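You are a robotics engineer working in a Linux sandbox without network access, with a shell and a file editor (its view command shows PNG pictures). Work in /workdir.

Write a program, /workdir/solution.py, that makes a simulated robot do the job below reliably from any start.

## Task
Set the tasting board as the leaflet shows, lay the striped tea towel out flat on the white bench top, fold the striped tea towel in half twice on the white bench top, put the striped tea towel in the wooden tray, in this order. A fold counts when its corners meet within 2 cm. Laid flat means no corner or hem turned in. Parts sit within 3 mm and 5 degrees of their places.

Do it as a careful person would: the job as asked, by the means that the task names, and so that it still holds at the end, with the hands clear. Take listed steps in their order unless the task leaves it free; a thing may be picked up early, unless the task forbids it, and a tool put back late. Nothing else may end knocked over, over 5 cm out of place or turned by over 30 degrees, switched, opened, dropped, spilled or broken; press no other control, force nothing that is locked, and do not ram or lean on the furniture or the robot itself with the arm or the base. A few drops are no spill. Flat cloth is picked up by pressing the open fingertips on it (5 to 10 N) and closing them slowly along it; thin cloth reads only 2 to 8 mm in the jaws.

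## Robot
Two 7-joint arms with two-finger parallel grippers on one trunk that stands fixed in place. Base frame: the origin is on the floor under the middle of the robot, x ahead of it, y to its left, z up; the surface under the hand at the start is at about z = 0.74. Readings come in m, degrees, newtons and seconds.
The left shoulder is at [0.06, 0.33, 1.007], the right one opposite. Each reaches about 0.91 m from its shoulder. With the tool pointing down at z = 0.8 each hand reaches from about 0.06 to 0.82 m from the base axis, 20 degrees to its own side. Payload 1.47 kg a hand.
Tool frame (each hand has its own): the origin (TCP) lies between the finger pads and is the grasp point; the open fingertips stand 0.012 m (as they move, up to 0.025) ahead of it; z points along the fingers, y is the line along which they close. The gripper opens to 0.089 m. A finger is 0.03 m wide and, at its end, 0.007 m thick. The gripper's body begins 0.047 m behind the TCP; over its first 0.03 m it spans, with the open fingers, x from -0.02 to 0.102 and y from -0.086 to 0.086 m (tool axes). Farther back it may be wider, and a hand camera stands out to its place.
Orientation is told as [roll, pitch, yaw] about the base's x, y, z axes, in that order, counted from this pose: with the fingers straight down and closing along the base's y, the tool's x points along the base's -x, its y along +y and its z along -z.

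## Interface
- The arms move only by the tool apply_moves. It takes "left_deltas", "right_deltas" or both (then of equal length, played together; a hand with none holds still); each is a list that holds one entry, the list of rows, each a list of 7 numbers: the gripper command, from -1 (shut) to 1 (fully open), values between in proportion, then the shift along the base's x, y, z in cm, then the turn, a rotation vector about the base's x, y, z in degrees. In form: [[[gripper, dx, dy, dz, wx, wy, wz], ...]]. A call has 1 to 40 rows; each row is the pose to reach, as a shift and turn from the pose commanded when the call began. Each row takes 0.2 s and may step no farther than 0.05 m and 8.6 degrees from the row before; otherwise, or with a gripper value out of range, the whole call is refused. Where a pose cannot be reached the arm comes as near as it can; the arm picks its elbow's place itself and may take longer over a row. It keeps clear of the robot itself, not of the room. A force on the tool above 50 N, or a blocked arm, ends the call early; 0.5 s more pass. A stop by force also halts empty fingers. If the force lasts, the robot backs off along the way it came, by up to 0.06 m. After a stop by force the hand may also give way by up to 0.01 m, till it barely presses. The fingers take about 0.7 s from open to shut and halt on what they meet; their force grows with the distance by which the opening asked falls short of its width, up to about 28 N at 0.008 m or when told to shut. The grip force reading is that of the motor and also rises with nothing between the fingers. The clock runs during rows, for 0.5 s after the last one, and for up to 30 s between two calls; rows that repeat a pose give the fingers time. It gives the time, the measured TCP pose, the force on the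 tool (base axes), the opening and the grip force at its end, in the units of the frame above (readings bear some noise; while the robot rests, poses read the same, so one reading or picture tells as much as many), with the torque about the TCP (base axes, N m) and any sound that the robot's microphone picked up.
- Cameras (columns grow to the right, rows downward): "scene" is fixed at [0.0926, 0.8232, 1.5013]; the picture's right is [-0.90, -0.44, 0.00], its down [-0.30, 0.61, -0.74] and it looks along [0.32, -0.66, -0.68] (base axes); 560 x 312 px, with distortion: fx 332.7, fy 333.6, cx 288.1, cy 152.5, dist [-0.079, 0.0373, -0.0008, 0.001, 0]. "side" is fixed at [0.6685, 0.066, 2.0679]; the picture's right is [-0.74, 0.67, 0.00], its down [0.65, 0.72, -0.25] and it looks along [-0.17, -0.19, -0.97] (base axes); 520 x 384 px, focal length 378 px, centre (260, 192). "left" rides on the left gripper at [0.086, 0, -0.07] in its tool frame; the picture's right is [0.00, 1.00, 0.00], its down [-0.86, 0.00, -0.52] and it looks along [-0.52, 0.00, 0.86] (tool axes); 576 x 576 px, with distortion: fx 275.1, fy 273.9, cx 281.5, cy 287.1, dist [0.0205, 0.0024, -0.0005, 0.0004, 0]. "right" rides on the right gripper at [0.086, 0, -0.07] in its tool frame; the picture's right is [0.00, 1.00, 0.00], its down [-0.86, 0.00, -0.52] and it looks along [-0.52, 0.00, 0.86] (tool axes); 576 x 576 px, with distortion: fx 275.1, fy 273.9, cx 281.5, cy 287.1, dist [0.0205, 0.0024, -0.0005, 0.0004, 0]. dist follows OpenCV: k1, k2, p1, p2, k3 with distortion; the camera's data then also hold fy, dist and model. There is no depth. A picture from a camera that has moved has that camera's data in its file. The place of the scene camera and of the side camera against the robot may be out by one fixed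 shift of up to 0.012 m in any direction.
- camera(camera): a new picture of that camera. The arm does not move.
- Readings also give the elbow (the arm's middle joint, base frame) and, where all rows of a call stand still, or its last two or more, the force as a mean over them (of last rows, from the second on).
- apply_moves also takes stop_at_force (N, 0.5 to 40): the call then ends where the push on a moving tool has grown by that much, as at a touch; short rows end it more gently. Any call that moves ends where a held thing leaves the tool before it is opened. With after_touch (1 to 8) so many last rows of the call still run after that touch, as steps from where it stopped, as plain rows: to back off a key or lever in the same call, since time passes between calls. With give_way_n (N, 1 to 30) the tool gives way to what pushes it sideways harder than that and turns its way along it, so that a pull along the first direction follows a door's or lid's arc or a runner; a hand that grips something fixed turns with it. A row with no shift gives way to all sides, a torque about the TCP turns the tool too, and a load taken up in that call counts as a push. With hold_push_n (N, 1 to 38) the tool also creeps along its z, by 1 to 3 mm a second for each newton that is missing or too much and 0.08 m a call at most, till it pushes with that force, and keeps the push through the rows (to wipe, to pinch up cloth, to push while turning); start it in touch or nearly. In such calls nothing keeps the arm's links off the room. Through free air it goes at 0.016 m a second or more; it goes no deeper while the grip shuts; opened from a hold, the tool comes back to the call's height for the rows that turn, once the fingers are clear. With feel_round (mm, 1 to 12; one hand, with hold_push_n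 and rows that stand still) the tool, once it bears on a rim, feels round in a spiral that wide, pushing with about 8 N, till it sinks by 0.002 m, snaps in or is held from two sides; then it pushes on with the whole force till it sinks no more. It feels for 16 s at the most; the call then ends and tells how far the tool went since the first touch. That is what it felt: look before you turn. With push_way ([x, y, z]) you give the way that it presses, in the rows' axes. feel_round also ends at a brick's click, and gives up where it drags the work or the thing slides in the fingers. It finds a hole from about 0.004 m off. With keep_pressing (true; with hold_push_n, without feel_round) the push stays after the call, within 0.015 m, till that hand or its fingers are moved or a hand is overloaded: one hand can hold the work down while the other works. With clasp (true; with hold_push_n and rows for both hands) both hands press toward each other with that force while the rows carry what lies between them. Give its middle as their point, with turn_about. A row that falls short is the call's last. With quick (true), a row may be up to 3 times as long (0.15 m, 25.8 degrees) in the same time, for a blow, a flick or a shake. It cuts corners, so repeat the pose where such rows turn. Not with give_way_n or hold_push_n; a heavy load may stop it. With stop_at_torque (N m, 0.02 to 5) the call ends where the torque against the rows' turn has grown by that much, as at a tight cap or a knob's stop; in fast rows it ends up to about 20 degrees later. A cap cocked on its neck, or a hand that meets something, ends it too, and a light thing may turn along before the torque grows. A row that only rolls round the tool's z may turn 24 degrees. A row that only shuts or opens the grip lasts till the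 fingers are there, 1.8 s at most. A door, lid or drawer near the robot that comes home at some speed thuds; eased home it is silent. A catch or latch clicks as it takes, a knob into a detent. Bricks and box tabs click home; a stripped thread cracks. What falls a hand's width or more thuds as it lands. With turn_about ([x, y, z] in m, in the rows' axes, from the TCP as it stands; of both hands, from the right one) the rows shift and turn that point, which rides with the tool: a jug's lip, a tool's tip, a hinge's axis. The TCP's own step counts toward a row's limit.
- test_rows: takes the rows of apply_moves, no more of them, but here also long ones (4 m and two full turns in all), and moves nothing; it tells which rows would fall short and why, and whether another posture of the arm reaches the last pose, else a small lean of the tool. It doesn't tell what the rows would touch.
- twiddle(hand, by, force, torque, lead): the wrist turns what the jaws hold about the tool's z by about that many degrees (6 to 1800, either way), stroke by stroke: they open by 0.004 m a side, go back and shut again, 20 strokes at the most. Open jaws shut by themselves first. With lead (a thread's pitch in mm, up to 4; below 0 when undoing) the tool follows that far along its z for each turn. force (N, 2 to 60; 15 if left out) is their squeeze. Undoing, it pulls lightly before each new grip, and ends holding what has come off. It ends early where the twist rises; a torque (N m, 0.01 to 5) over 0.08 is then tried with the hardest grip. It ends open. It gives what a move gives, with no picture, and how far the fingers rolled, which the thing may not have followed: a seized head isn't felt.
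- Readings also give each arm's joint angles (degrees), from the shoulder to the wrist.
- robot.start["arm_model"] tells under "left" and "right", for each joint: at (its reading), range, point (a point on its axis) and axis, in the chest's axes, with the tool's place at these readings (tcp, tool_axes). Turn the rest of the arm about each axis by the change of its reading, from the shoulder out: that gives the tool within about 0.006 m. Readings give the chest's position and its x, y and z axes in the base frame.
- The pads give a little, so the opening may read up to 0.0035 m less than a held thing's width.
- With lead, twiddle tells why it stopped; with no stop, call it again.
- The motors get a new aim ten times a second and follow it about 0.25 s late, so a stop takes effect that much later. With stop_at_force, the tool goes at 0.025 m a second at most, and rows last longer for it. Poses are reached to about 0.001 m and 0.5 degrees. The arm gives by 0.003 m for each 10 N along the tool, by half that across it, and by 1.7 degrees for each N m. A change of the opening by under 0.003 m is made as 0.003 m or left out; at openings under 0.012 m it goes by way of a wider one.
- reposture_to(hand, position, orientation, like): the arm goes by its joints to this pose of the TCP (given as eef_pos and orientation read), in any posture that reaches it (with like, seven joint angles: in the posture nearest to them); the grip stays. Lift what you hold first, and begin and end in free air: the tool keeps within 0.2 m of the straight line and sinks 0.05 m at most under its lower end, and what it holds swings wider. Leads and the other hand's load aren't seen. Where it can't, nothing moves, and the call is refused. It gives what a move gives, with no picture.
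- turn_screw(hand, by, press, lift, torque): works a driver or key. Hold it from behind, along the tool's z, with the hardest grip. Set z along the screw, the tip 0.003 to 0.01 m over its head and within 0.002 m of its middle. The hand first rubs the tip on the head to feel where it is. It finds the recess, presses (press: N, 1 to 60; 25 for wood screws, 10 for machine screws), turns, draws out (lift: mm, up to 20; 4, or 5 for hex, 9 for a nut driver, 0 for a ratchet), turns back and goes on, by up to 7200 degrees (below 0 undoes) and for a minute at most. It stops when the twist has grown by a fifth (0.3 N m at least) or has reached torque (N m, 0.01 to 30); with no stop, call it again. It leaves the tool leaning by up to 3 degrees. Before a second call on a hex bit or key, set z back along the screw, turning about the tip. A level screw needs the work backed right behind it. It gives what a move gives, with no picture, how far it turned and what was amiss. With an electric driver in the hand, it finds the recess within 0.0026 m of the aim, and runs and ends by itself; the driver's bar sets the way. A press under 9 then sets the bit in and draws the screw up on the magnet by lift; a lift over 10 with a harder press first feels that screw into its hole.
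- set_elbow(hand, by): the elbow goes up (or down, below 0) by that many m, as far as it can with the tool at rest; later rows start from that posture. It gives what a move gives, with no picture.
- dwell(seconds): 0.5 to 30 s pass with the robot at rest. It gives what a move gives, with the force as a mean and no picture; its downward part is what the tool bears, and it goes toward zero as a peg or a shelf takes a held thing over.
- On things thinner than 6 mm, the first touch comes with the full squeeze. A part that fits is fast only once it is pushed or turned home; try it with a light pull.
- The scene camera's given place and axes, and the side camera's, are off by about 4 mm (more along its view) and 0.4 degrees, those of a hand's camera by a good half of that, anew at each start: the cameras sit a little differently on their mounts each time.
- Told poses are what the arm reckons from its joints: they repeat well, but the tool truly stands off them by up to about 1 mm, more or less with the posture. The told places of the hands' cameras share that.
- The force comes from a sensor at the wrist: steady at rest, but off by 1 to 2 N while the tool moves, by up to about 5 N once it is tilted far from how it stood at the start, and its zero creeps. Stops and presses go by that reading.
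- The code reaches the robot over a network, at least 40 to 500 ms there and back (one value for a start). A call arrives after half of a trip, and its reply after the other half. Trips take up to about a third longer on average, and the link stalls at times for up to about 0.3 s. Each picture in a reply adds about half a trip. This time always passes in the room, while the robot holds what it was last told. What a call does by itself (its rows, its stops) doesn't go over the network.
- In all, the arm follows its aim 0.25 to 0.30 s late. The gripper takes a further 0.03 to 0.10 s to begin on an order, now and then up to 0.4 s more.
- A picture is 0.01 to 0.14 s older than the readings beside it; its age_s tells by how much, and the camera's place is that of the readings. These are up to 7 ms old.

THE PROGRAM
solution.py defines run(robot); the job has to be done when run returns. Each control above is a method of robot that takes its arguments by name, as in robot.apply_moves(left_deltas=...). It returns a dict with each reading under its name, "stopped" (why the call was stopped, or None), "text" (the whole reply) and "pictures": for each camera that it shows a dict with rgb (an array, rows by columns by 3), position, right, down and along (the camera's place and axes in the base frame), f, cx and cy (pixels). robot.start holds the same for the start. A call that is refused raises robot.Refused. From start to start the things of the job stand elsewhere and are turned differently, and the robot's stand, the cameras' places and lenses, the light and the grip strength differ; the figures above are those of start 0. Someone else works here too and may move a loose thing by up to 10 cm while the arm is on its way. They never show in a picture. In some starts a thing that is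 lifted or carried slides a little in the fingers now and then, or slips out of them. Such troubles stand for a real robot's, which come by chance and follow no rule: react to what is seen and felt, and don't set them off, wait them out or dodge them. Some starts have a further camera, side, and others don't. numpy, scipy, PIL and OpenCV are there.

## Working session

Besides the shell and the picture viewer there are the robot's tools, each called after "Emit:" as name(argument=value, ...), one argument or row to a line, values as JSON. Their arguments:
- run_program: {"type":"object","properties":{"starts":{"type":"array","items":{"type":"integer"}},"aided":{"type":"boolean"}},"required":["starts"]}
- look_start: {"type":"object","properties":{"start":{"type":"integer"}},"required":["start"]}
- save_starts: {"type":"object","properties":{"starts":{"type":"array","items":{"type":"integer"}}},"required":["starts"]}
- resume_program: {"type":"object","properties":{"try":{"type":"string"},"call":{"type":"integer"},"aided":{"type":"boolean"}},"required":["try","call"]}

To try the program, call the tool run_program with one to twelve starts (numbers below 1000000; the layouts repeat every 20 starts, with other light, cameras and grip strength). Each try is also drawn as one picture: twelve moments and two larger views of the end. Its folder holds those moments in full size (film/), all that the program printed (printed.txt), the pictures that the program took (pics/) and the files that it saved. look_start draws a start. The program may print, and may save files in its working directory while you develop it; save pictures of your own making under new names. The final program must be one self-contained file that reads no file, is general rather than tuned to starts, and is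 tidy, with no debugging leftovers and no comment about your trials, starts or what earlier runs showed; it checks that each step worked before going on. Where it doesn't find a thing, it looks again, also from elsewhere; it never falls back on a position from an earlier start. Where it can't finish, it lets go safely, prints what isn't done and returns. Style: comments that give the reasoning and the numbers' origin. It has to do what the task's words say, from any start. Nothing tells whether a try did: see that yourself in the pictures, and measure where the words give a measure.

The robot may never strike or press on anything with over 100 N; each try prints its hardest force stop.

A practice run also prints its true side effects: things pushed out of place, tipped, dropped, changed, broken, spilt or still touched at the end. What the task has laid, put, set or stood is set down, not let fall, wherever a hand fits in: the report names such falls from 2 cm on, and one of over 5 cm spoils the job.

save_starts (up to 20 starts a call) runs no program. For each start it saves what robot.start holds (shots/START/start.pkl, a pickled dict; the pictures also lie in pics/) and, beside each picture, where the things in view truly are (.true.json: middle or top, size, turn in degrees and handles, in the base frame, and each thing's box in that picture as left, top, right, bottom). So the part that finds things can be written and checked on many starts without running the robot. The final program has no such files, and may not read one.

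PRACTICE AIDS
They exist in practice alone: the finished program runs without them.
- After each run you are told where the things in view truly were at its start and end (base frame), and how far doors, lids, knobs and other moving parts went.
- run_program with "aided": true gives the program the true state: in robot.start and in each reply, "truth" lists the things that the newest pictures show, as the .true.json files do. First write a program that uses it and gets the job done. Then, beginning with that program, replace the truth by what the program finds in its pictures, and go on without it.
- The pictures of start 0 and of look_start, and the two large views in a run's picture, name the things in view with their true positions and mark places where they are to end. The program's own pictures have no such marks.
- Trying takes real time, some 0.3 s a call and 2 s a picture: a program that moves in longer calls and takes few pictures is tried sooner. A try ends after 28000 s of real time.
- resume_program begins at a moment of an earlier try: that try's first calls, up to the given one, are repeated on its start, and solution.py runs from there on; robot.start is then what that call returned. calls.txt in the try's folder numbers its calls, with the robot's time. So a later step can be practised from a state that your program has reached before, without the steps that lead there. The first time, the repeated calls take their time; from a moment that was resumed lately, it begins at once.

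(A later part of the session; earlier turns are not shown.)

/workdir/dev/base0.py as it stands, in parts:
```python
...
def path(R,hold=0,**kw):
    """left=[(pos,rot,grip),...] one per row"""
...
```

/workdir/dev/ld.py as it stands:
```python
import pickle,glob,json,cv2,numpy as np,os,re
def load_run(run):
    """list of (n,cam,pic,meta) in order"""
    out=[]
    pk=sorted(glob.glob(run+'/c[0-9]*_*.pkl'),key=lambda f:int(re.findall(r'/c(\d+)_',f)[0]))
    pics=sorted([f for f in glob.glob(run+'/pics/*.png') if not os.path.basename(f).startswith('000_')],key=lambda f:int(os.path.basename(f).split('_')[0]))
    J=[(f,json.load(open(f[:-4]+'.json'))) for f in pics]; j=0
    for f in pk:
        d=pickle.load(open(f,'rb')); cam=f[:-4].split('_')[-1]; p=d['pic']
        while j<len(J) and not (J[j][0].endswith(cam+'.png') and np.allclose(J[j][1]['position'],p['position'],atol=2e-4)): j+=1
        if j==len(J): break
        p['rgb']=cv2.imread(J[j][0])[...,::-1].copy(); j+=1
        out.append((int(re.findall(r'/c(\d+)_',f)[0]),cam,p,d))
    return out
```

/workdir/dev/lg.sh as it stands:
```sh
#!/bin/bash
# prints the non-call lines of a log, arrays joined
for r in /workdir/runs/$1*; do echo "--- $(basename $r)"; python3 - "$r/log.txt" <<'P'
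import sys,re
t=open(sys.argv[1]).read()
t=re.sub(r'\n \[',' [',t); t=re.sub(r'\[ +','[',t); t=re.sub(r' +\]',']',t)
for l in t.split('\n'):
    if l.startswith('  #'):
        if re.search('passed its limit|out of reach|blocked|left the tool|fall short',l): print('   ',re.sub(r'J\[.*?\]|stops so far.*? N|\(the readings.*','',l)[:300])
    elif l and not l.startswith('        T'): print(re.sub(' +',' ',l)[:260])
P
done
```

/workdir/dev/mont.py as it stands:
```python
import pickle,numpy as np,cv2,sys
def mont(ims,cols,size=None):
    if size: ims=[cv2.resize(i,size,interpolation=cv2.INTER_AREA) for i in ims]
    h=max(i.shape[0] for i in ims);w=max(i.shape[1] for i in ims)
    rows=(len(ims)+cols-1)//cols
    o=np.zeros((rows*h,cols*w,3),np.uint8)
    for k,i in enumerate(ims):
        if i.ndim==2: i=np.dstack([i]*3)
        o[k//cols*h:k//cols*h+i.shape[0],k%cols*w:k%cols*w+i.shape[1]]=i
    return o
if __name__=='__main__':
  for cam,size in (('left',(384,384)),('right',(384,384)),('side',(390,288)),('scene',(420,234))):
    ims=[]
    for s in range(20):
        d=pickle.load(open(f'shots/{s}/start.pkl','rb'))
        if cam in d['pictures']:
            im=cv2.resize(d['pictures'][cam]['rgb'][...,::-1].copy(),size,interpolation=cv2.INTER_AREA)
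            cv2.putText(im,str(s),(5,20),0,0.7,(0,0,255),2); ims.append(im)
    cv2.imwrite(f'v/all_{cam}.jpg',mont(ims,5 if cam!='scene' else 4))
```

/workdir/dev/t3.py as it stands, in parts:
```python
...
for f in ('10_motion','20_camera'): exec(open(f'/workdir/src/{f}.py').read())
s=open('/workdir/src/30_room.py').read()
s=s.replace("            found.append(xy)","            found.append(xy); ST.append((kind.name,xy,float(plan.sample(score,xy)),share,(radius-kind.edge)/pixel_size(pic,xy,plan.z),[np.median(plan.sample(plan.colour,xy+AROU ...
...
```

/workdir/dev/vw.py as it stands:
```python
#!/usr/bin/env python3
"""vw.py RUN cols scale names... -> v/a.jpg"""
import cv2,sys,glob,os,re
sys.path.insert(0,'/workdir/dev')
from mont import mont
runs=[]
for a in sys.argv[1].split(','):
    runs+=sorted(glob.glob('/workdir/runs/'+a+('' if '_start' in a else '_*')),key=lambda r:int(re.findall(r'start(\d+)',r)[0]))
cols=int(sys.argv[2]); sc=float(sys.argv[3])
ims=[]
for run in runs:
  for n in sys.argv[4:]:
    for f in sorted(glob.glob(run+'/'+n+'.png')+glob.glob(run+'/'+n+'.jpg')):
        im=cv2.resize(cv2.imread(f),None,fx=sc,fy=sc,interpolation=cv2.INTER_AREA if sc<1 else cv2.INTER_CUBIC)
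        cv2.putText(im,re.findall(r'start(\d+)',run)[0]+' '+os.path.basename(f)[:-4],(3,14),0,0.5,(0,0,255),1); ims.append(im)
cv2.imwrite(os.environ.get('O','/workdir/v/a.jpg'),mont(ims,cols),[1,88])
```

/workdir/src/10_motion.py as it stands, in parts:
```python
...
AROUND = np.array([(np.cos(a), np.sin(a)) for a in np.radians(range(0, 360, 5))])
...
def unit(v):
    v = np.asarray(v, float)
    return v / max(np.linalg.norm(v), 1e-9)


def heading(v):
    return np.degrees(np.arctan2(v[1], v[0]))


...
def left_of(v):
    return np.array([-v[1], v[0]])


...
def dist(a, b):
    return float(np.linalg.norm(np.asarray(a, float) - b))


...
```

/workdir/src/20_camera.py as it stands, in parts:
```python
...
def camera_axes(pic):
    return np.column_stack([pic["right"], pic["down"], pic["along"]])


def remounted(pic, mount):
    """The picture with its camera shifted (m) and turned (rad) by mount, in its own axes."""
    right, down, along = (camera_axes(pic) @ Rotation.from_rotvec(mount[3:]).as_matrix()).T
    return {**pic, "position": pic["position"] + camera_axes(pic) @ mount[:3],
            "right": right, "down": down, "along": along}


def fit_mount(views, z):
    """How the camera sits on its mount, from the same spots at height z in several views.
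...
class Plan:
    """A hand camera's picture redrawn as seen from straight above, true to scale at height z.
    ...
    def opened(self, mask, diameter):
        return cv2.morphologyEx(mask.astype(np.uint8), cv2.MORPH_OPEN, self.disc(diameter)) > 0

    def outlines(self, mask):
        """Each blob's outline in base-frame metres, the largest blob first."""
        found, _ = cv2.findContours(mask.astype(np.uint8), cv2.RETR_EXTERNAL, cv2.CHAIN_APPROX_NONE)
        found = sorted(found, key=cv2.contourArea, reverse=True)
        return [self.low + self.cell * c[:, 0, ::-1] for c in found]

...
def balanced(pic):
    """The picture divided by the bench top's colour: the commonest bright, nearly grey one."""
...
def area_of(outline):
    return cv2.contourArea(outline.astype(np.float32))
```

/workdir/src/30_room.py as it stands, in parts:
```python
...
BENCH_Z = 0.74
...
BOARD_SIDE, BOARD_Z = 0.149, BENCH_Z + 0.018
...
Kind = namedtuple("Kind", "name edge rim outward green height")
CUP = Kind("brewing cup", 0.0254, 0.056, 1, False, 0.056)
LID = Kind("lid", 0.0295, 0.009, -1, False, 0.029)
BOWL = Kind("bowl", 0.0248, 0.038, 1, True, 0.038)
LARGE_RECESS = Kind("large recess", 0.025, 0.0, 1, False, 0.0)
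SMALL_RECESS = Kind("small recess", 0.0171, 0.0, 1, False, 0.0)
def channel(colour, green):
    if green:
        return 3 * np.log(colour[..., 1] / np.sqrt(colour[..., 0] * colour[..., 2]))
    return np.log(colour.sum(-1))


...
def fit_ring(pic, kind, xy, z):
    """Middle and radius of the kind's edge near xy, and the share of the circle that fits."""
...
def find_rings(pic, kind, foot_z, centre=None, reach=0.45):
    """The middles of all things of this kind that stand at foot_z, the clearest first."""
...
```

Emit:
run_program(
  starts=[25,104,206,307,408,509,610,711],
  aided=true,
)

```text
start 25: the program ran to its end; ended at 289 s after 178 calls; force stops 0; side effects: none; picture: runs/020_start25/film.png
truly, at the start (base frame, m): tasting board middle [0.651, 0.256, 0.749], turned 151.0 degrees; brewing cup middle [0.492, 0.22, 0.768], turned 170.0 degrees; china lid middle [0.42, 0.317, 0.754], turned 108.0 degrees; tasting bowl middle [0.391, 0.201, 0.759], turned 76.0 degrees; tasting bowl middle [0.686, 0.418, 0.759], turned -22.0 degrees; tasting bowl middle [0.509, 0.432, 0.759], turned 153.0 degrees; striped tea towel middle [0.548, -0.063, 0.76], its own corners [[0.46, -0.046, 0.741], [0.513, -0.093, 0.741], [0.665, 0.002, 0.741], [0.54, -0.085, 0.795]], 20% lying open; white bench top top [0.696, -0.06, 0.74], turned -90.0 degrees; towel tray top [0.536, -0.42, 0.745], turned -90.0 degrees; wooden tray middle [0.536, -0.42, 0.752], turned -90.0 degrees
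truly, at the end (base frame, m): tasting board middle [0.651, 0.255, 0.749], turned 151.0 degrees; brewing cup middle [0.666, 0.207, 0.779], turned 173.0 degrees; china lid middle [0.666, 0.206, 0.814], turned 87.0 degrees; tasting bowl middle [0.637, 0.303, 0.771], turned 65.0 degrees; tasting bowl middle [0.603, 0.241, 0.771], turned -10.0 degrees; tasting bowl middle [0.7, 0.268, 0.771], turned 90.0 degrees; striped tea towel middle [0.548, -0.063, 0.76], its own corners [[0.46, -0.046, 0.741], [0.513, -0.093, 0.741], [0.665, 0.002, 0.741], [0.54, -0.085, 0.795]], 20% lying open; white bench top top [0.696, -0.06, 0.74], turned -90.0 degrees; towel tray top [0.536, -0.42, 0.745], turned -90.0 degrees; leaflet middle [0.92, 0.121, 0.873], turned -91.0 degrees; wooden tray middle [0.536, -0.42, 0.752], turned -90.0 degrees

start 104: the program ran to its end; ended at 151 s after 94 calls; force stops 0; side effects: none; picture: runs/020_start104/film.png
truly, at the start (base frame, m): tasting board middle [0.512, -0.007, 0.749], turned 179.0 degrees; brewing cup middle [0.446, 0.149, 0.768], turned 73.0 degrees; china lid middle [0.458, 0.266, 0.754], turned -172.0 degrees; tasting bowl middle [0.335, -0.107, 0.759], turned -127.0 degrees; tasting bowl middle [0.285, 0.079, 0.759], turned 95.0 degrees; tasting bowl middle [0.278, 0.232, 0.759], turned 101.0 degrees; striped tea towel middle [0.459, -0.218, 0.757], its own corners [[0.379, -0.211, 0.741], [0.446, -0.241, 0.741], [0.583, -0.15, 0.741], [0.445, -0.109, 0.741]], 24% lying open; towel tray top [0.386, -0.57, 0.745], turned -90.0 degrees; leaflet middle [0.729, 0.011, 0.873], turned -91.0 degrees; wooden tray middle [0.386, -0.57, 0.752], turned -90.0 degrees
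truly, at the end (base frame, m): tasting board middle [0.512, -0.006, 0.749], turned 179.0 degrees; brewing cup middle [0.548, -0.042, 0.779], turned 76.0 degrees; china lid middle [0.548, -0.041, 0.814], turned -171.0 degrees; tasting bowl middle [0.549, 0.027, 0.771], turned 93.0 degrees; tasting bowl middle [0.476, -0.041, 0.771], turned 124.0 degrees; tasting bowl middle [0.477, 0.029, 0.771], turned 88.0 degrees; striped tea towel middle [0.459, -0.218, 0.757], its own corners [[0.379, -0.211, 0.741], [0.446, -0.241, 0.741], [0.583, -0.15, 0.741], [0.445, -0.109, 0.741]], 24% lying open; towel tray top [0.386, -0.57, 0.745], turned -90.0 degrees; leaflet middle [0.729, 0.011, 0.873], turned -91.0 degrees; wooden tray middle [0.386, -0.57, 0.752], turned -90.0 degrees

start 206: the program ran to its end; ended at 141 s after 86 calls; force stops 0; side effects: none; picture: runs/020_start206/film.png
truly, at the start (base frame, m): tasting board middle [0.634, 0.154, 0.749], turned 50.0 degrees; brewing cup middle [0.446, -0.022, 0.768], turned 6.0 degrees; china lid middle [0.618, 0.401, 0.754], turned 2.0 degrees; tasting bowl middle [0.476, 0.177, 0.759], turned 9.0 degrees; tasting bowl middle [0.706, 0.322, 0.759], turned -54.0 degrees; tasting bowl middle [0.446, 0.303, 0.759], turned 150.0 degrees; striped tea towel middle [0.633, -0.08, 0.758], its own corners [[0.541, -0.088, 0.741], [0.595, -0.142, 0.743], [0.726, -0.004, 0.741], [0.605, 0.005, 0.741]], 25% lying open; white bench top top [0.696, -0.11, 0.74], turned -90.0 degrees; towel tray top [0.536, -0.47, 0.745], turned -90.0 degrees
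truly, at the end (base frame, m): tasting board middle [0.633, 0.155, 0.749], turned 50.0 degrees; brewing cup middle [0.583, 0.15, 0.779], turned 8.0 degrees; china lid middle [0.582, 0.149, 0.814], turned -2.0 degrees; tasting bowl middle [0.682, 0.159, 0.771], turned -38.0 degrees; tasting bowl middle [0.635, 0.105, 0.771], turned -29.0 degrees; tasting bowl middle [0.629, 0.205, 0.771], turned -36.0 degrees; striped tea towel middle [0.633, -0.08, 0.758], its own corners [[0.541, -0.088, 0.741], [0.595, -0.142, 0.743], [0.726, -0.004, 0.741], [0.605, 0.005, 0.741]], 25% lying open; white bench top top [0.696, -0.11, 0.74], turned -90.0 degrees; towel tray top [0.536, -0.47, 0.745], turned -90.0 degrees; leaflet middle [0.9, 0.185, 0.873], turned -94.0 degrees; wooden tray middle [0.536, -0.47, 0.752], turned -90.0 degrees

start 307: the program ran to its end; ended at 140 s after 86 calls; force stops 0; side effects: none; picture: runs/020_start307/film.png
truly, at the start (base frame, m): tasting board middle [0.532, 0.111, 0.749], turned 23.0 degrees; brewing cup middle [0.356, 0.085, 0.768], turned -133.0 degrees; china lid middle [0.376, 0.195, 0.754], turned -92.0 degrees; tasting bowl middle [0.425, 0.33, 0.759], turned 64.0 degrees; tasting bowl middle [0.319, 0.298, 0.759], turned 14.0 degrees; tasting bowl middle [0.263, -0.028, 0.759], turned 39.0 degrees; striped tea towel middle [0.445, -0.172, 0.76], its own corners [[0.348, -0.187, 0.741], [0.426, -0.216, 0.741], [0.512, -0.101, 0.741], [0.383, -0.056, 0.741]], 25% lying open; white bench top top [0.546, -0.16, 0.74], turned -90.0 degrees; towel tray top [0.386, -0.52, 0.745], turned -90.0 degrees; wooden tray middle [0.386, -0.52, 0.752], turned -90.0 degrees; leaflet middle [0.76, 0.136, 0.873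], turned -89.0 degrees
truly, at the end (base frame, m): tasting board middle [0.532, 0.111, 0.749], turned 22.0 degrees; brewing cup middle [0.486, 0.13, 0.779], turned -133.0 degrees; china lid middle [0.486, 0.129, 0.814], turned -94.0 degrees; tasting bowl middle [0.579, 0.093, 0.771], turned 77.0 degrees; tasting bowl middle [0.513, 0.065, 0.771], turned -17.0 degrees; tasting bowl middle [0.552, 0.158, 0.771], turned -145.0 degrees; striped tea towel middle [0.445, -0.172, 0.76], its own corners [[0.348, -0.187, 0.741], [0.426, -0.216, 0.741], [0.512, -0.101, 0.741], [0.383, -0.056, 0.741]], 25% lying open; white bench top top [0.546, -0.16, 0.74], turned -90.0 degrees; towel tray top [0.386, -0.52, 0.745], turned -90.0 degrees; leaflet middle [0.76, 0.136, 0.873], turned -89.0 degrees; wooden tray middle [0.386, -0.52, 0.752], turned -90.0 degrees

start 408: the program ran to its end; ended at 156 s after 86 calls; force stops 0; side effects: none; picture: runs/020_start408/film.png
truly, at the start (base frame, m): tasting board middle [0.524, 0.118, 0.749], turned 106.0 degrees; brewing cup middle [0.497, 0.322, 0.768], turned -82.0 degrees; china lid middle [0.433, 0.419, 0.754], turned 178.0 degrees; tasting bowl middle [0.361, 0.05, 0.759], turned -70.0 degrees; tasting bowl middle [0.383, 0.283, 0.759], turned 55.0 degrees; tasting bowl middle [0.608, 0.324, 0.759], turned -44.0 degrees; striped tea towel middle [0.513, -0.127, 0.759], its own corners [[0.415, -0.148, 0.741], [0.499, -0.173, 0.741], [0.575, -0.02, 0.742], [0.468, -0.05, 0.741]], 21% lying open; white bench top top [0.646, -0.11, 0.74], turned -90.0 degrees; towel tray top [0.486, -0.47, 0.745], turned -90.0 degrees; wooden tray middle [0.486, -0.47, 0.752], turned -90.0 degrees; leaflet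 middle [0.84, 0.258, 0.873], turned -93.0 degrees
truly, at the end (base frame, m): tasting board middle [0.524, 0.118, 0.749], turned 106.0 degrees; brewing cup middle [0.501, 0.073, 0.779], turned -80.0 degrees; china lid middle [0.5, 0.073, 0.814], turned -180.0 degrees; tasting bowl middle [0.547, 0.162, 0.771], turned -46.0 degrees; tasting bowl middle [0.568, 0.092, 0.771], turned -180.0 degrees; tasting bowl middle [0.48, 0.142, 0.771], turned -45.0 degrees; striped tea towel middle [0.513, -0.127, 0.759], its own corners [[0.415, -0.148, 0.741], [0.499, -0.173, 0.741], [0.575, -0.02, 0.742], [0.468, -0.05, 0.741]], 21% lying open; white bench top top [0.646, -0.11, 0.74], turned -90.0 degrees; towel tray top [0.486, -0.47, 0.745], turned -90.0 degrees; leaflet middle [0.84, 0.258, 0.873], turned -93.0 degrees; wooden tray middle [0.486, -0.47, 0.752], turned -90.0 degrees

start 509: the program ran to its end; ended at 138 s after 91 calls; force stops 0; side effects: none; picture: runs/020_start509/film.png
truly, at the start (base frame, m): tasting board middle [0.669, 0.124, 0.749], turned -179.0 degrees; brewing cup middle [0.614, 0.273, 0.768], turned 154.0 degrees; china lid middle [0.581, 0.426, 0.754], turned 150.0 degrees; tasting bowl middle [0.5, 0.229, 0.759], turned -66.0 degrees; tasting bowl middle [0.512, 0.322, 0.759], turned 120.0 degrees; tasting bowl middle [0.473, 0.136, 0.759], turned -37.0 degrees; striped tea towel middle [0.608, -0.115, 0.758], its own corners [[0.53, -0.09, 0.741], [0.586, -0.147, 0.741], [0.713, -0.08, 0.741], [0.606, -0.015, 0.741]], 22% lying open; white bench top top [0.696, -0.11, 0.74], turned -90.0 degrees; towel tray top [0.536, -0.47, 0.745], turned -90.0 degrees
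truly, at the end (base frame, m): tasting board middle [0.669, 0.124, 0.749], turned -179.0 degrees; brewing cup middle [0.705, 0.09, 0.779], turned 125.0 degrees; china lid middle [0.704, 0.09, 0.814], turned 151.0 degrees; tasting bowl middle [0.634, 0.088, 0.771], turned -38.0 degrees; tasting bowl middle [0.633, 0.158, 0.771], turned 105.0 degrees; tasting bowl middle [0.704, 0.16, 0.771], turned -155.0 degrees; striped tea towel middle [0.608, -0.115, 0.758], its own corners [[0.53, -0.09, 0.741], [0.586, -0.147, 0.741], [0.713, -0.08, 0.741], [0.606, -0.015, 0.741]], 22% lying open; white bench top top [0.696, -0.11, 0.74], turned -90.0 degrees; towel tray top [0.536, -0.47, 0.745], turned -90.0 degrees; leaflet middle [0.923, 0.153, 0.873], turned -92.0 degrees; wooden tray middle [0.536, -0.47, 0.752], turned -90.0 degrees

start 610: the program ran to its end; ended at 206 s after 105 calls; force stops 0; side effects: none; picture: runs/020_start610/film.png
truly, at the start (base frame, m): tasting board middle [0.507, 0.13, 0.749], turned 41.0 degrees; brewing cup middle [0.547, 0.336, 0.768], turned 107.0 degrees; china lid middle [0.453, 0.405, 0.754], turned 104.0 degrees; tasting bowl middle [0.267, 0.035, 0.759], turned -72.0 degrees; tasting bowl middle [0.346, 0.282, 0.759], turned 105.0 degrees; tasting bowl middle [0.331, 0.186, 0.759], turned -143.0 degrees; striped tea towel middle [0.477, -0.116, 0.759], its own corners [[0.368, -0.102, 0.741], [0.441, -0.15, 0.741], [0.564, -0.042, 0.741], [0.512, -0.023, 0.741]], 21% lying open; white bench top top [0.546, -0.11, 0.74], turned -90.0 degrees; towel tray top [0.386, -0.47, 0.745], turned -90.0 degrees; wooden tray middle [0.386, -0.47, 0.752], turned -90.0 degrees; leaflet middle [0.781, 0.211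, 0.873], turned -90.0 degrees
truly, at the end (base frame, m): tasting board middle [0.508, 0.13, 0.749], turned 42.0 degrees; brewing cup middle [0.458, 0.132, 0.779], turned 109.0 degrees; china lid middle [0.458, 0.132, 0.814], turned 104.0 degrees; tasting bowl middle [0.512, 0.179, 0.774], turned 113.0 degrees; tasting bowl middle [0.504, 0.081, 0.771], turned -111.0 degrees; tasting bowl middle [0.558, 0.128, 0.771], turned 50.0 degrees; striped tea towel middle [0.477, -0.116, 0.759], its own corners [[0.368, -0.102, 0.741], [0.441, -0.15, 0.741], [0.564, -0.042, 0.741], [0.512, -0.023, 0.741]], 21% lying open; towel tray top [0.386, -0.47, 0.745], turned -90.0 degrees; leaflet middle [0.781, 0.211, 0.873], turned -90.0 degrees; wooden tray middle [0.386, -0.47, 0.752], turned -90.0 degrees

start 711: the program ran to its end; ended at 204 s after 96 calls; force stops 0; side effects: none; picture: runs/020_start711/film.png
truly, at the start (base frame, m): tasting board middle [0.476, 0.075, 0.749], turned 69.0 degrees; brewing cup middle [0.426, 0.249, 0.768], turned -165.0 degrees; china lid middle [0.294, 0.354, 0.754], turned 112.0 degrees; tasting bowl middle [0.55, 0.217, 0.759], turned -93.0 degrees; tasting bowl middle [0.308, 0.215, 0.759], turned 86.0 degrees; tasting bowl middle [0.332, 0.025, 0.759], turned -89.0 degrees; striped tea towel middle [0.419, -0.139, 0.757], its own corners [[0.329, -0.134, 0.741], [0.412, -0.163, 0.741], [0.549, -0.087, 0.741], [0.391, -0.041, 0.741]], 24% lying open; white bench top top [0.546, -0.16, 0.74], turned -90.0 degrees; towel tray top [0.386, -0.52, 0.745], turned -90.0 degrees; wooden tray middle [0.386, -0.52, 0.752], turned -90.0 degrees; leaflet middle [0.771, 0.112, 0.873], turned -92.0 degrees
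truly, at the end (base frame, m): tasting board middle [0.476, 0.075, 0.749], turned 69.0 degrees; brewing cup middle [0.431, 0.054, 0.779], turned -166.0 degrees; china lid middle [0.43, 0.054, 0.814], turned 115.0 degrees; tasting bowl middle [0.495, 0.029, 0.771], turned 125.0 degrees; tasting bowl middle [0.521, 0.095, 0.771], turned 99.0 degrees; tasting bowl middle [0.296, 0.067, 0.763], turned 52.0 degrees; striped tea towel middle [0.419, -0.139, 0.757], its own corners [[0.329, -0.134, 0.741], [0.412, -0.163, 0.741], [0.549, -0.087, 0.741], [0.391, -0.041, 0.741]], 24% lying open; white bench top top [0.546, -0.16, 0.74], turned -90.0 degrees; towel tray top [0.386, -0.52, 0.745], turned -90.0 degrees; leaflet middle [0.771, 0.112, 0.873], turned -92.0 degrees; wooden tray middle [0.386, -0.52, 0.752], turned -90.0 degrees
```

```bash
cd /workdir && cat > dev/bl.sh <<'P'
#!/bin/bash
/workdir/dev/lg.sh $1 | sed 's/np.float64//g; s/array//g' | cut -c1-170 | grep -v "^edge" | awk 'BEGIN{ORS=""} {if ($0 ~ /^ true \[|^in hand|^touch/) print " |"$0; else print "\n"$0}' | grep -v "^ File\|^ *[~^]\|^mount" | cut -c1-260
P
chmod +x dev/bl.sh; for s in 25 610 711; do dev/bl.sh 020_start$s; done; for s in 104 509; do dev/bl.sh 020_start$s | grep -v "^PUT .* True\|^gripped\|^ true"; done; grep -h -i "left the tool\|slid\|slip" runs/020_*/log.txt | cut -c1-300
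```

```text
--- 020_start25
gripped brewing cup 0.056 | true [-0.0001 -0.0001] foot 0.74 tilt 0 |in hand [0.0008 -0.0037 0.0057] 0.5556 | true [0. -0.0006] foot 0.781 tilt 0 |touch -0.0004
PUT brewing cup True [0.0009 0.0005] | true [0.0003 -0.0002] foot 0.751 tilt 0
gripped lid 0.0168 | true [-0.0003 -0.0001] foot 0.74 tilt 0
PUT BACK [] |touch -0.0004
gripped lid 0.0165 | true [0.0006 -0.0004] foot 0.74 tilt 0 |in hand [0.001 -0.0015 0.0009] 0.6111 | true [0.0002 -0.0018] foot 0.828 tilt 4 |touch 0.0058
PUT lid True [-0.0004 0.0031] | true [-0.0002 0.0027] foot 0.8 tilt 0
gripped lid 0.0168 | true [-0.0009 -0.] foot 0.8 tilt 0 |touch 0.0022
gripped lid 0.0168 | true [0.0006 -0.0008] foot 0.74 tilt 0 |in hand [-0.0001 -0.0002 -0.0019] 0.5833 | true [0.0004 -0.0007] foot 0.829 tilt 1 |touch 0.0069
PUT lid True [-0.0003 0.0023] | true [-0.0005 0.0017] foot 0.8 tilt 0
gripped lid 0.0168 | true [-0.0006 -0.0003] foot 0.8 tilt 0 |touch 0.0019
gripped lid 0.0168 | true [0.0002 0.0002] foot 0.74 tilt 0 |in hand [0.0001 0.0002 -0.0012] 0.6389 | true [0.0003 0.0001] foot 0.83 tilt 0 |touch 0.0002
PUT lid True [-0.0001 0.0018] | true [0. -0.0001] foot 0.8 tilt 0
gripped bowl 0.0557 | true [0.0007 -0.001] foot 0.74 tilt 0 |in hand [0.0007 -0.0024 0.0015] 0.875 | true [-0.0008 -0.0018] foot 0.781 tilt 0 |touch 0.0005
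PUT bowl True [0.0003 -0.0002] | true [-0.0002 -0.0006] foot 0.752 tilt 0
gripped bowl 0.0557 | true [-0.0004 -0.0009] foot 0.74 tilt 0 |in hand [0.0014 -0.003 0.0026] 0.9167 | true [-0.0003 -0.0012] foot 0.781 tilt 1 |touch 0.0007
PUT bowl True [0.0002 0.0017] | true [-0.0005 -0.0002] foot 0.752 tilt 0
gripped bowl 0.0557 | true [-0.0001 -0.0007] foot 0.74 tilt 0 |in hand [0.0011 -0.0013 0.0013] 0.9167 | true [0.0004 -0.0012] foot 0.781 tilt 0 |touch 0.0004
PUT bowl True [0.0003 0.0002] | true [-0.0004 0.0007] foot 0.752 tilt 0
 true tasting board [0.651, 0.255, 0.749] 151 0 [0.74, 0.758]
 true brewing cup [0.666, 0.207, 0.779] 173 0 [0.751, 0.807]
 true china lid [0.666, 0.206, 0.814] 87 0 [0.8, 0.829]
 true tasting bowl [0.637, 0.303, 0.771] 65 0 [0.752, 0.79]
 true tasting bowl [0.603, 0.241, 0.771] -10 0 [0.752, 0.79]
 true tasting bowl [0.7, 0.268, 0.771] 90 0 [0.752, 0.79]

--- 020_start610
gripped brewing cup 0.0564 | true [0.0007 -0.0003] foot 0.74 tilt 0 |in hand [0.0002 -0.0009 -0.002] 0.8194 | true [0.0001 -0.0003] foot 0.78 tilt 0 |touch 0.0004
PUT brewing cup True [0.0004 -0.0002] | true [0.0002 -0.0009] foot 0.751 tilt 0
gripped lid 0.0167 | true [-0.0008 -0.0002] foot 0.74 tilt 0 |in hand [0.0004 -0.0001 -0.003] 0.5833 | true [0.0005 -0.] foot 0.83 tilt 0 |touch 0.0001
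PUT lid True [0.0005 -0.0003] | true [0.0002 -0.0002] foot 0.8 tilt 0
gripped bowl 0.0551 | true [0.0007 0.0005] foot 0.74 tilt 0 |in hand [0.0002 0.0005 -0.0002] 0.7917 | true [-0.0011 0.0011] foot 0.782 tilt 0 |touch 0.0002
PUT bowl True [0.0004 0.0007] | true [-0.0005 -0.0001] foot 0.752 tilt 0
gripped bowl 0.0551 | true [0.0004 -0.0004] foot 0.74 tilt 0 |in hand [-0.0004 0.0017 -0.0009] 0.7361 | true [-0.0003 0.0012] foot 0.781 tilt 0 |touch 0.0006
PUT bowl True [0.0002 0.0009] | true [-0.0005 0.0011] foot 0.752 tilt 0
gripped bowl 0.0543 | true [-0.0007 -0.0008] foot 0.74 tilt 0 |in hand [0.0005 0.0015 -0.0007] 0.9444 | true [-0.0003 0.0019] foot 0.781 tilt 0 |touch 0.0057
PUT bowl True [-0.0004 -0.0033] | true [-0.0005 -0.0021] foot 0.747 tilt 12
Traceback (most recent call last):
<run_path>.Failed: no bowl was found
 true tasting board [0.508, 0.13, 0.749] 42 0 [0.74, 0.758]
 true brewing cup [0.458, 0.132, 0.779] 109 0 [0.751, 0.807]
 true china lid [0.458, 0.132, 0.814] 104 0 [0.8, 0.829]
 true tasting bowl [0.512, 0.179, 0.774] 113 12 [0.747, 0.801]
 true tasting bowl [0.504, 0.081, 0.771] -111 0 [0.752, 0.79]
 true tasting bowl [0.558, 0.128, 0.771] 50 0 [0.752, 0.79]

--- 020_start711
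gripped brewing cup 0.0561 | true [0.0001 0.0016] foot 0.74 tilt 0 |in hand [-0.0001 0.001 0.0006] 0.8194 | true [-0.0001 0.0011] foot 0.78 tilt 0 |touch 0
PUT brewing cup True [0.0002 -0.0008] | true [0.0005 0.0008] foot 0.751 tilt 0
gripped lid 0.0168 | true [-0.0001 0.0007] foot 0.74 tilt 0 |in hand [-0.0003 0.0012 0.0019] 0.75 | true [0.0001 0.0009] foot 0.83 tilt 0 |touch 0.0002
PUT lid True [0.0003 -0.0007] | true [-0.0001 0.0005] foot 0.8 tilt 0
gripped bowl 0.0544 | true [-0.0015 -0.0007] foot 0.74 tilt 0
      #48 103.4s/75 apply  l n17 [0.3553, 0.1094, 0.8269] [-0.3, 0.2, 41.5] F[-0.2, -0.4, -0.5] g0.0008/3.4  stopped in row 6 (left hand): the held thing left the tool; t
LOST 0.0008
gripped bowl 0.0556 | true [0.0015 0.0005] foot 0.74 tilt 0 |in hand [-0.002 0.0001 0.002] 0.8889 | true [-0.0012 0.0001] foot 0.781 tilt 0 |touch 0.0004
PUT bowl True [0.0004 0.0007] | true [-0.0012 0.0002] foot 0.752 tilt 0
gripped bowl 0.0556 | true [-0.0015 -0.0002] foot 0.74 tilt 0 |in hand [-0.0033 -0.0009 0.0028] 0.9306 | true [-0.0017 0.0003] foot 0.781 tilt 0 |touch 0.0001
PUT bowl True [0.0001 0.0003] | true [-0.0017 -0.0002] foot 0.752 tilt 0
Traceback (most recent call last):
<run_path>.Failed: no bowl was found
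 true tasting board [0.476, 0.075, 0.749] 69 0 [0.74, 0.758]
 true brewing cup [0.431, 0.054, 0.779] -166 0 [0.751, 0.807]
 true china lid [0.43, 0.054, 0.814] 115 0 [0.8, 0.829]
 true tasting bowl [0.495, 0.029, 0.771] 125 0 [0.752, 0.79]
 true tasting bowl [0.521, 0.095, 0.771] 99 0 [0.752, 0.79]
 true tasting bowl [0.296, 0.067, 0.763] 52 60 [0.721, 0.804]

--- 020_start104

--- 020_start509
  #48 103.4s/75 apply  l n17 [0.3553, 0.1094, 0.8269] [-0.3, 0.2, 41.5] F[-0.2, -0.4, -0.5] g0.0008/3.4 J[85, -7, -49, 148, -9, 36, -94] stopped in row 6 (left hand): the held thing left the tool; the commanded pose is now the measured one 
```

```bash
cd /workdir && cat > dev/t5.py <<'P'
import sys; sys.path.insert(0,'dev')
from ld import *
for f in ('10_motion','20_camera','30_room'): exec(open(f'/workdir/src/{f}.py').read())
MOUTH=Kind("mouth",0.0285,0.055,-1,False,0.056)
out={}
for run in sorted(glob.glob('runs/019_*')+glob.glob('runs/020_*')):
  R=load_run(run); views=[]
  fix=lambda p:{**p,**{k:np.array(p[k],float) for k in ("position","right","down","along")},'gap':0.089}
  for n,cam,p,d in R:
    b=[t for t in d['truth'] if t['name']=='tasting board']
    if cam!='left' or not b or len(views)==4 or n<8: continue
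    p=fix(p)
    if abs(p['position'][2]-1.15)<0.03: continue
    c=np.array(b[0]['centre'][:2]); large=find_rings(p,LARGE_RECESS,BOARD_Z,c,0.1)[:1]; small=find_rings(p,SMALL_RECESS,BOARD_Z,c,0.1)[:3]
    if len(large+small)==4:
        middle = np.mean(large + small, 0); small.sort(key=lambda xy: (heading(xy - middle) - heading(large[0] - middle)) % 360); views.append((p,np.array(large+small)))
  M=fit_mount(views,BOARD_Z)
  rec=np.mean([[fit_ring(remounted(p,M),k,s,BOARD_Z)[0] for s,k in zip(S,[LARGE_RECESS]+3*[SMALL_RECESS])] for p,S in views],0)
  for n,cam,p,d in R:
    if cam!='left': continue
    p0=fix(p); p=remounted(p0,M)
    ax=camera_axes(p0)@np.array([[0,1,0],[-0.857,0,-0.515],[-0.515,0,0.857]]); tcp=p0['position']-ax@[0.086,0,-0.07]
    for t in d['truth']:
        k={'brewing cup':(CUP,0.058),'china lid':(LID,0.043),'tasting bowl':(BOWL,0.044)}.get(t['name'])
        if k and dist(t['centre'][:2],tcp[:2])<0.006 and t['foot_top_z'][0]>0.775 and abs(tcp[2]-k[1]-t['foot_top_z'][0])<0.005:
            kind,gz=k; T=ax[:2,:2].T
            xy,r,sh=fit_ring(p,kind,tcp[:2],tcp[2]-gz+kind.rim)
            row=[*(T@(xy-tcp[:2])),*(T@(np.array(t['centre'][:2])-tcp[:2]))]
            if kind is LID:
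                c=np.array([t for t in d['truth'] if t['name']=='brewing cup'][0]['centre'][:2])
                a=fit_ring(p,CUP,c,0.807); b=fit_ring(p,MOUTH,c,0.806)
                row+=[*(T@(a[0]-c)),*(T@(b[0]-c)),b[1],a[2]/1000,b[2]/1000]
            else:
                g=tcp[:2]+0.04*ax[:2,0]; s=min(rec,key=lambda s:dist(s,g))
                a=fit_ring(p,LARGE_RECESS if kind is CUP else SMALL_RECESS,s,BOARD_Z); row+=[*(T@(a[0]-s))]
            out.setdefault(kind.name,[]).append((run[5:],np.array(row)*1000))
np.set_printoptions(precision=1,suppress=True,linewidth=200,floatmode='fixed')
for k,v in out.items():
    print(k); a=np.array([r for _,r in v]); print('mean',a.mean(0),'sd',a.std(0))
    for n,r in v:
        if k=='lid' or n.endswith(('610','25')): print('  ',n,r)
P
python3 dev/t5.py
```

```text
brewing cup
mean [ 1.1 -0.1  0.9  0.1  0.1 -0.0] sd [1.1 0.3 0.9 0.5 0.4 0.3]
   020_start25 [-1.8  0.1  1.0  0.5  0.9 -0.1]
   020_start610 [ 1.6 -0.3 -0.5 -0.3  0.1 -0.5]
lid
mean [ 1.0  0.0  0.8  0.2 -0.3 -0.1 -0.3 -0.3 29.0  0.8  1.0] sd [0.8 0.3 0.8 0.6 1.2 1.0 0.5 0.4 0.3 0.2 0.0]
   019_start0 [ 1.2  0.4  0.6  0.4  0.2 -0.4  0.1 -0.3 28.8  1.0  1.0]
   019_start1 [ 1.8 -0.2  1.3  0.5 -0.4 -1.0  0.0 -0.3 28.6  0.8  0.9]
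   019_start12 [ 1.6 -0.8  0.2 -0.3 -0.9 -0.3 -0.1 -0.6 28.5  0.9  0.9]
   019_start2 [ 0.3 -0.2  1.1 -0.9 -1.5  0.2 -1.4  0.5 29.0  0.8  1.0]
   019_start3 [ 0.5  0.4  0.5  0.6  0.2 -0.9  0.6 -0.7 29.0  0.9  1.0]
   019_start5 [ 1.5  0.3  1.9  0.1 -0.4 -0.0 -0.7 -0.4 29.3  0.5  0.9]
   020_start104 [ 1.4 -0.3  2.7  0.2 -0.9 -0.7 -0.5 -0.6 29.2  0.9  1.0]
   020_start206 [-0.6  0.1  0.5  0.8 -1.3 -1.8 -0.6 -1.1 29.1  0.8  1.0]
   020_start25 [ 0.2 -0.2  0.7  0.1  3.7  0.4 -0.2 -0.5 29.0  0.4  0.9]
   020_start25 [ 0.7  0.8 -0.0  1.4  0.1  1.6  0.1 -0.2 29.2  0.6  1.0]
   020_start25 [ 1.5  0.0  0.3  0.3  0.1  1.6  0.0 -0.5 29.2  0.6  1.0]
   020_start25 [ 1.8 -0.3  0.5 -0.3  0.3  1.7  0.1 -0.4 29.2  0.6  1.0]
   020_start307 [ 2.4 -0.2  0.8 -0.9 -1.4 -0.2 -0.7  0.3 28.9  0.9  0.9]
   020_start408 [ 1.0 -0.1  0.7  0.5 -0.1 -1.0 -0.1 -0.8 28.8  0.9  1.0]
   020_start509 [ 1.3  0.0  1.9  0.8 -1.8 -0.0 -1.1  0.0 28.7  1.0  1.0]
   020_start610 [ 0.9  0.3 -0.6 -0.1  0.1 -0.2  0.1  0.2 28.7  0.8  0.9]
   020_start711 [-0.3  0.2  0.4  0.6 -0.7 -1.2 -0.2 -0.7 29.5  1.0  1.0]
bowl
mean [ 1.5 -0.1  0.6  0.1  0.0 -0.3] sd [1.0 0.2 0.7 0.6 0.7 0.5]
   020_start25 [ 0.6 -0.3  1.4  1.1  0.6 -0.9]
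   020_start25 [ 0.0 -0.4 -0.1  0.6  2.4 -0.5]
   020_start25 [-1.0 -0.4  0.4  0.2  0.8 -1.1]
   020_start610 [ 2.0  0.0 -0.0  0.8  0.7 -1.0]
   020_start610 [ 3.0 -0.3  1.0 -0.2 -0.7  0.1]
   020_start610 [ 0.2 -0.2 -0.5  0.7 -0.5 -1.0]
```

```bash
cd /workdir && grep -n "camera\|^PUT" runs/020_start610/log.txt | tail -11 | cut -c1-100; ls runs/020_start610/pics | grep png | tail -11; ls runs/020_start711/pics | grep png | tail -32 | tr '\n' ' '; grep -n "LOST" -A3 -B6 runs/020_start711/log.txt | cut -c1-200
```

```text
118:PUT bowl True [-0.0004 -0.0033]
122:  #86 camera left
124:  #88 camera left
127:  #91 camera left
129:  #93 camera left
131:  #95 camera left
133:  #97 camera left
135:  #99 camera left
137:  #101 camera left
139:  #103 camera left
141:  #105 camera left
105_left.png
108_left.png
111_left.png
114_left.png
117_left.png
119_left.png
121_left.png
124_left.png
126_left.png
128_left.png
131_left.png
000_right.png 000_scene.png 000_side.png 004_right.png 006_left.png 009_left.png 011_left.png 014_left.png 016_left.png 019_left.png 022_left.png 028_left.png 036_left.png 040_left.png 047_left.png 054_left.png 057_left.png 067_left.png 070_left.png 076_left.png 084_left.png 087_left.png 094_left.png 101_left.png 104_left.png 107_left.png 109_left.png 111_left.png 114_left.png 116_left.png 119_left.png 121_left.png 60-  #45 96.8s/71 apply  l n2 [0.3326, 0.0265, 0.8239] [-0.4, 0.1, 41.6] F[0.0, -0.1, -0.2] g0.0735/0.1 J[88, 2, -40, 141, 3, 36, -92] 
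61-  #46 99.5s/72 apply {'stop_at_force': 4} l n7 [0.3325, 0.0261, 0.784] [-0.3, 0.0, 41.6] F[0.1, 0.0, -0.3] g0.0735/0.0 J[86, 10, -36, 141, 12, 30, -99] 
62-  #47 101.3s/73 apply  l n2 [0.3324, 0.026, 0.7844] [-0.4, 0.1, 41.6] F[0.08, -0.07, -0.18] g0.0544/27.8 J[86, 10, -36, 141, 12, 30, -99] 
63-gripped bowl 0.0544
64-      true [-0.0015 -0.0007] foot 0.74 tilt 0
65-  #48 103.4s/75 apply  l n17 [0.3553, 0.1094, 0.8269] [-0.3, 0.2, 41.5] F[-0.2, -0.4, -0.5] g0.0008/3.4 J[85, -7, -49, 148, -9, 36, -94] stopped in row 6 (left hand): the held thing left the tool; 
66:LOST 0.0008
67-  #49 105.5s/78 apply  l n2 [0.3553, 0.1095, 0.8268] [-0.2, 0.1, 41.6] F[0.07, -0.27, -0.31] g0.0699/0.1 J[85, -7, -49, 148, -9, 36, -94] 
68-  #50 107.0s/79 apply  l n2 [0.3555, 0.1095, 0.87] [-0.3, 0.1, 41.6] F[0.0, -0.4, -0.4] g0.0699/0.0 J[82, -15, -45, 145, -15, 46, -90] 
69-  #51 111.4s/81 apply  l n17 [0.4559, 0.0881, 0.9802] [0.0, 0.3, 148.4] F[0.06, -0.15, -0.34] g0.0888/0.0 J[68, -2, -36, 116, -1, 64, 0] 
```

```bash
cd /workdir && python3 dev/vw.py 020_start610 2 0.8 pics/105_left pics/108_left && cp v/a.jpg v/b.jpg && python3 dev/vw.py 020_start711 2 0.8 pics/067_left pics/104_left && python3 -c "
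import cv2,numpy as np
cv2.imwrite('v/a.jpg',np.hstack([cv2.imread('v/b.jpg'),cv2.imread('v/a.jpg')]))"
```

```text
(no output)
```

View /workdir/v/a.jpg

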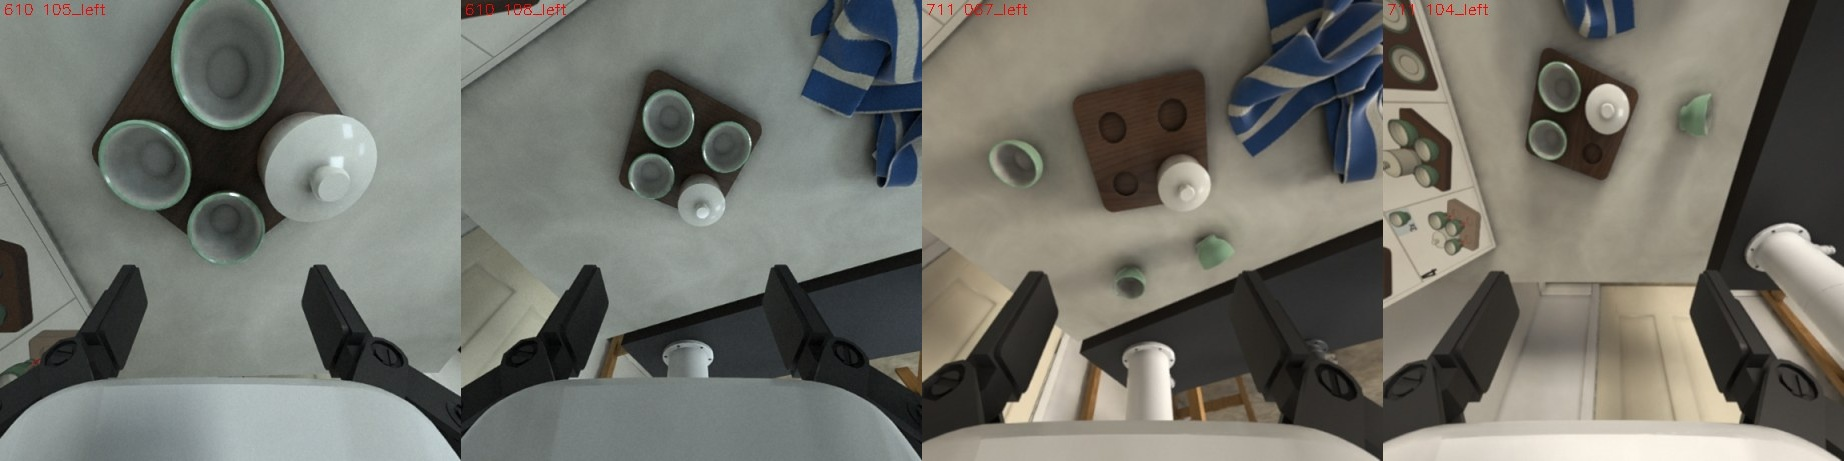

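```bash
cd /workdir && python3 - <<'P'
s=open('src/30_room.py').read()
s=s.replace('''LID = Kind(''','''CUP_MOUTH = Kind("cup's mouth", 0.029, 0.055, -1, False, 0.056)   # its outer edge, over dark wood
LID = Kind(''')
s=s.replace('''    if kind is LID:
        return''','''    if kind is CUP_MOUTH:
        return True
    if kind is LID:
        return''')
s+='''

# A bowl on its side rests on its foot and its belly.
TIPPED_DEGREES, TIPPED_RIM_Z = 60.0, BENCH_Z + 0.0325


def green_patches(pic):
    plan = Plan(pic, BENCH_Z + 0.025, cell=0.0015)
    green = plan.opened((channel(plan.colour, True) > 0.2) & plan.seen, 0.01)
    return [o.mean(0) for o in plan.outlines(green) if area_of(o) > 0.0006]


def find_tipped_bowl(pic, patch):
    """The middle of the rim of a bowl on its side, and the level way in which it opens."""
    fits = []
    for way in AROUND[::2]:
        # Turning the camera about the supposed rim makes that rim a level ring.
        rim = np.append(patch + 0.018 * way, TIPPED_RIM_Z)
        turn = Rotation.from_rotvec([*(-TIPPED_DEGREES * left_of(way)), 0.0], degrees=True)
        eye = turn.apply(pic["position"] - rim)
        if unit(eye)[2] > 0.5:
            turned = {**pic, "position": rim + eye, "balanced": balanced(pic),
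                      **{k: turn.apply(pic[k]) for k in ("right", "down", "along")}}
            for xy in find_rings(turned, BOWL, rim[2] - BOWL.rim, rim[:2], 0.05)[:1]:
                sight = turn.inv().apply(np.append(xy, rim[2]) - turned["position"])
                xy_true = (pic["position"] + sight * (rim - pic["position"])[2] / sight[2])[:2]
                fits.append((fit_ring(turned, BOWL, xy, rim[2])[2], xy_true, way))
    share, xy, way = max(fits, key=lambda f: f[0], default=(0.0, None, None))
    return (xy, way) if share > 0.7 else None
'''
open('src/30_room.py','w').write(s)
P
cat > dev/t6.py <<'P'
import sys; sys.path.insert(0,'dev')
from ld import *
for f in ('10_motion','20_camera'): exec(open(f'/workdir/src/{f}.py').read())
exec(open('/workdir/src/30_room.py').read().replace("    share, xy, way = max(","    print('   ',[(round(f[0],2),int(heading(f[2]))) for f in fits])\n    share, xy, way = max("))
for n,cam,p,d in load_run('runs/020_start711'):
    if n<50: continue
    p={**p,**{k:np.array(p[k],float) for k in ("position","right","down","along")},'gap':0.089}
    G=green_patches(p); g=[q for q in G if dist(q,(0.296,0.067))<0.04]
    print(n,np.round(p['position'],2),np.round(G,3).tolist())
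    if g: print('   ->',find_tipped_bowl(p,g[0]))
P
python3 dev/t6.py
```

```text
52 [0.53 0.04 1.05] [[0.29, 0.066], [0.32, 0.205]]
    []
   -> None
54 [0.63 0.18 0.9 ] []
59 [0.45 0.02 0.9 ] [[0.553, 0.034]]
65 [0.41 0.01 0.92] [[0.762, 0.126]]
68 [0.23 0.19 0.9 ] []
73 [0.48 0.07 0.9 ] [[0.569, 0.118]]
79 [0.45 0.05 0.92] [[0.794, 0.175]]
82 [0.43 0.04 1.15] [[0.297, 0.063]]
    []
   -> None
84 [0.43 0.27 1.15] [[0.022, 0.523]]
86 [0.48 0.21 1.13] []
88 [ 0.42 -0.14  1.11] [[0.296, 0.064], [0.521, 0.086], [0.493, 0.017]]
    []
   -> None
90 [0.43 0.2  1.07] [[0.296, 0.066]]
    []
   -> None
92 [0.43 0.42 1.07] [[0.081, 0.513], [0.294, 0.086]]
    []
   -> None
94 [0.66 0.4  1.1 ] [[0.205, 0.517], [0.526, 0.099], [0.496, 0.031]]
96 [0.64 0.12 1.1 ] [[0.289, 0.066], [0.509, 0.034]]
    []
   -> None
```

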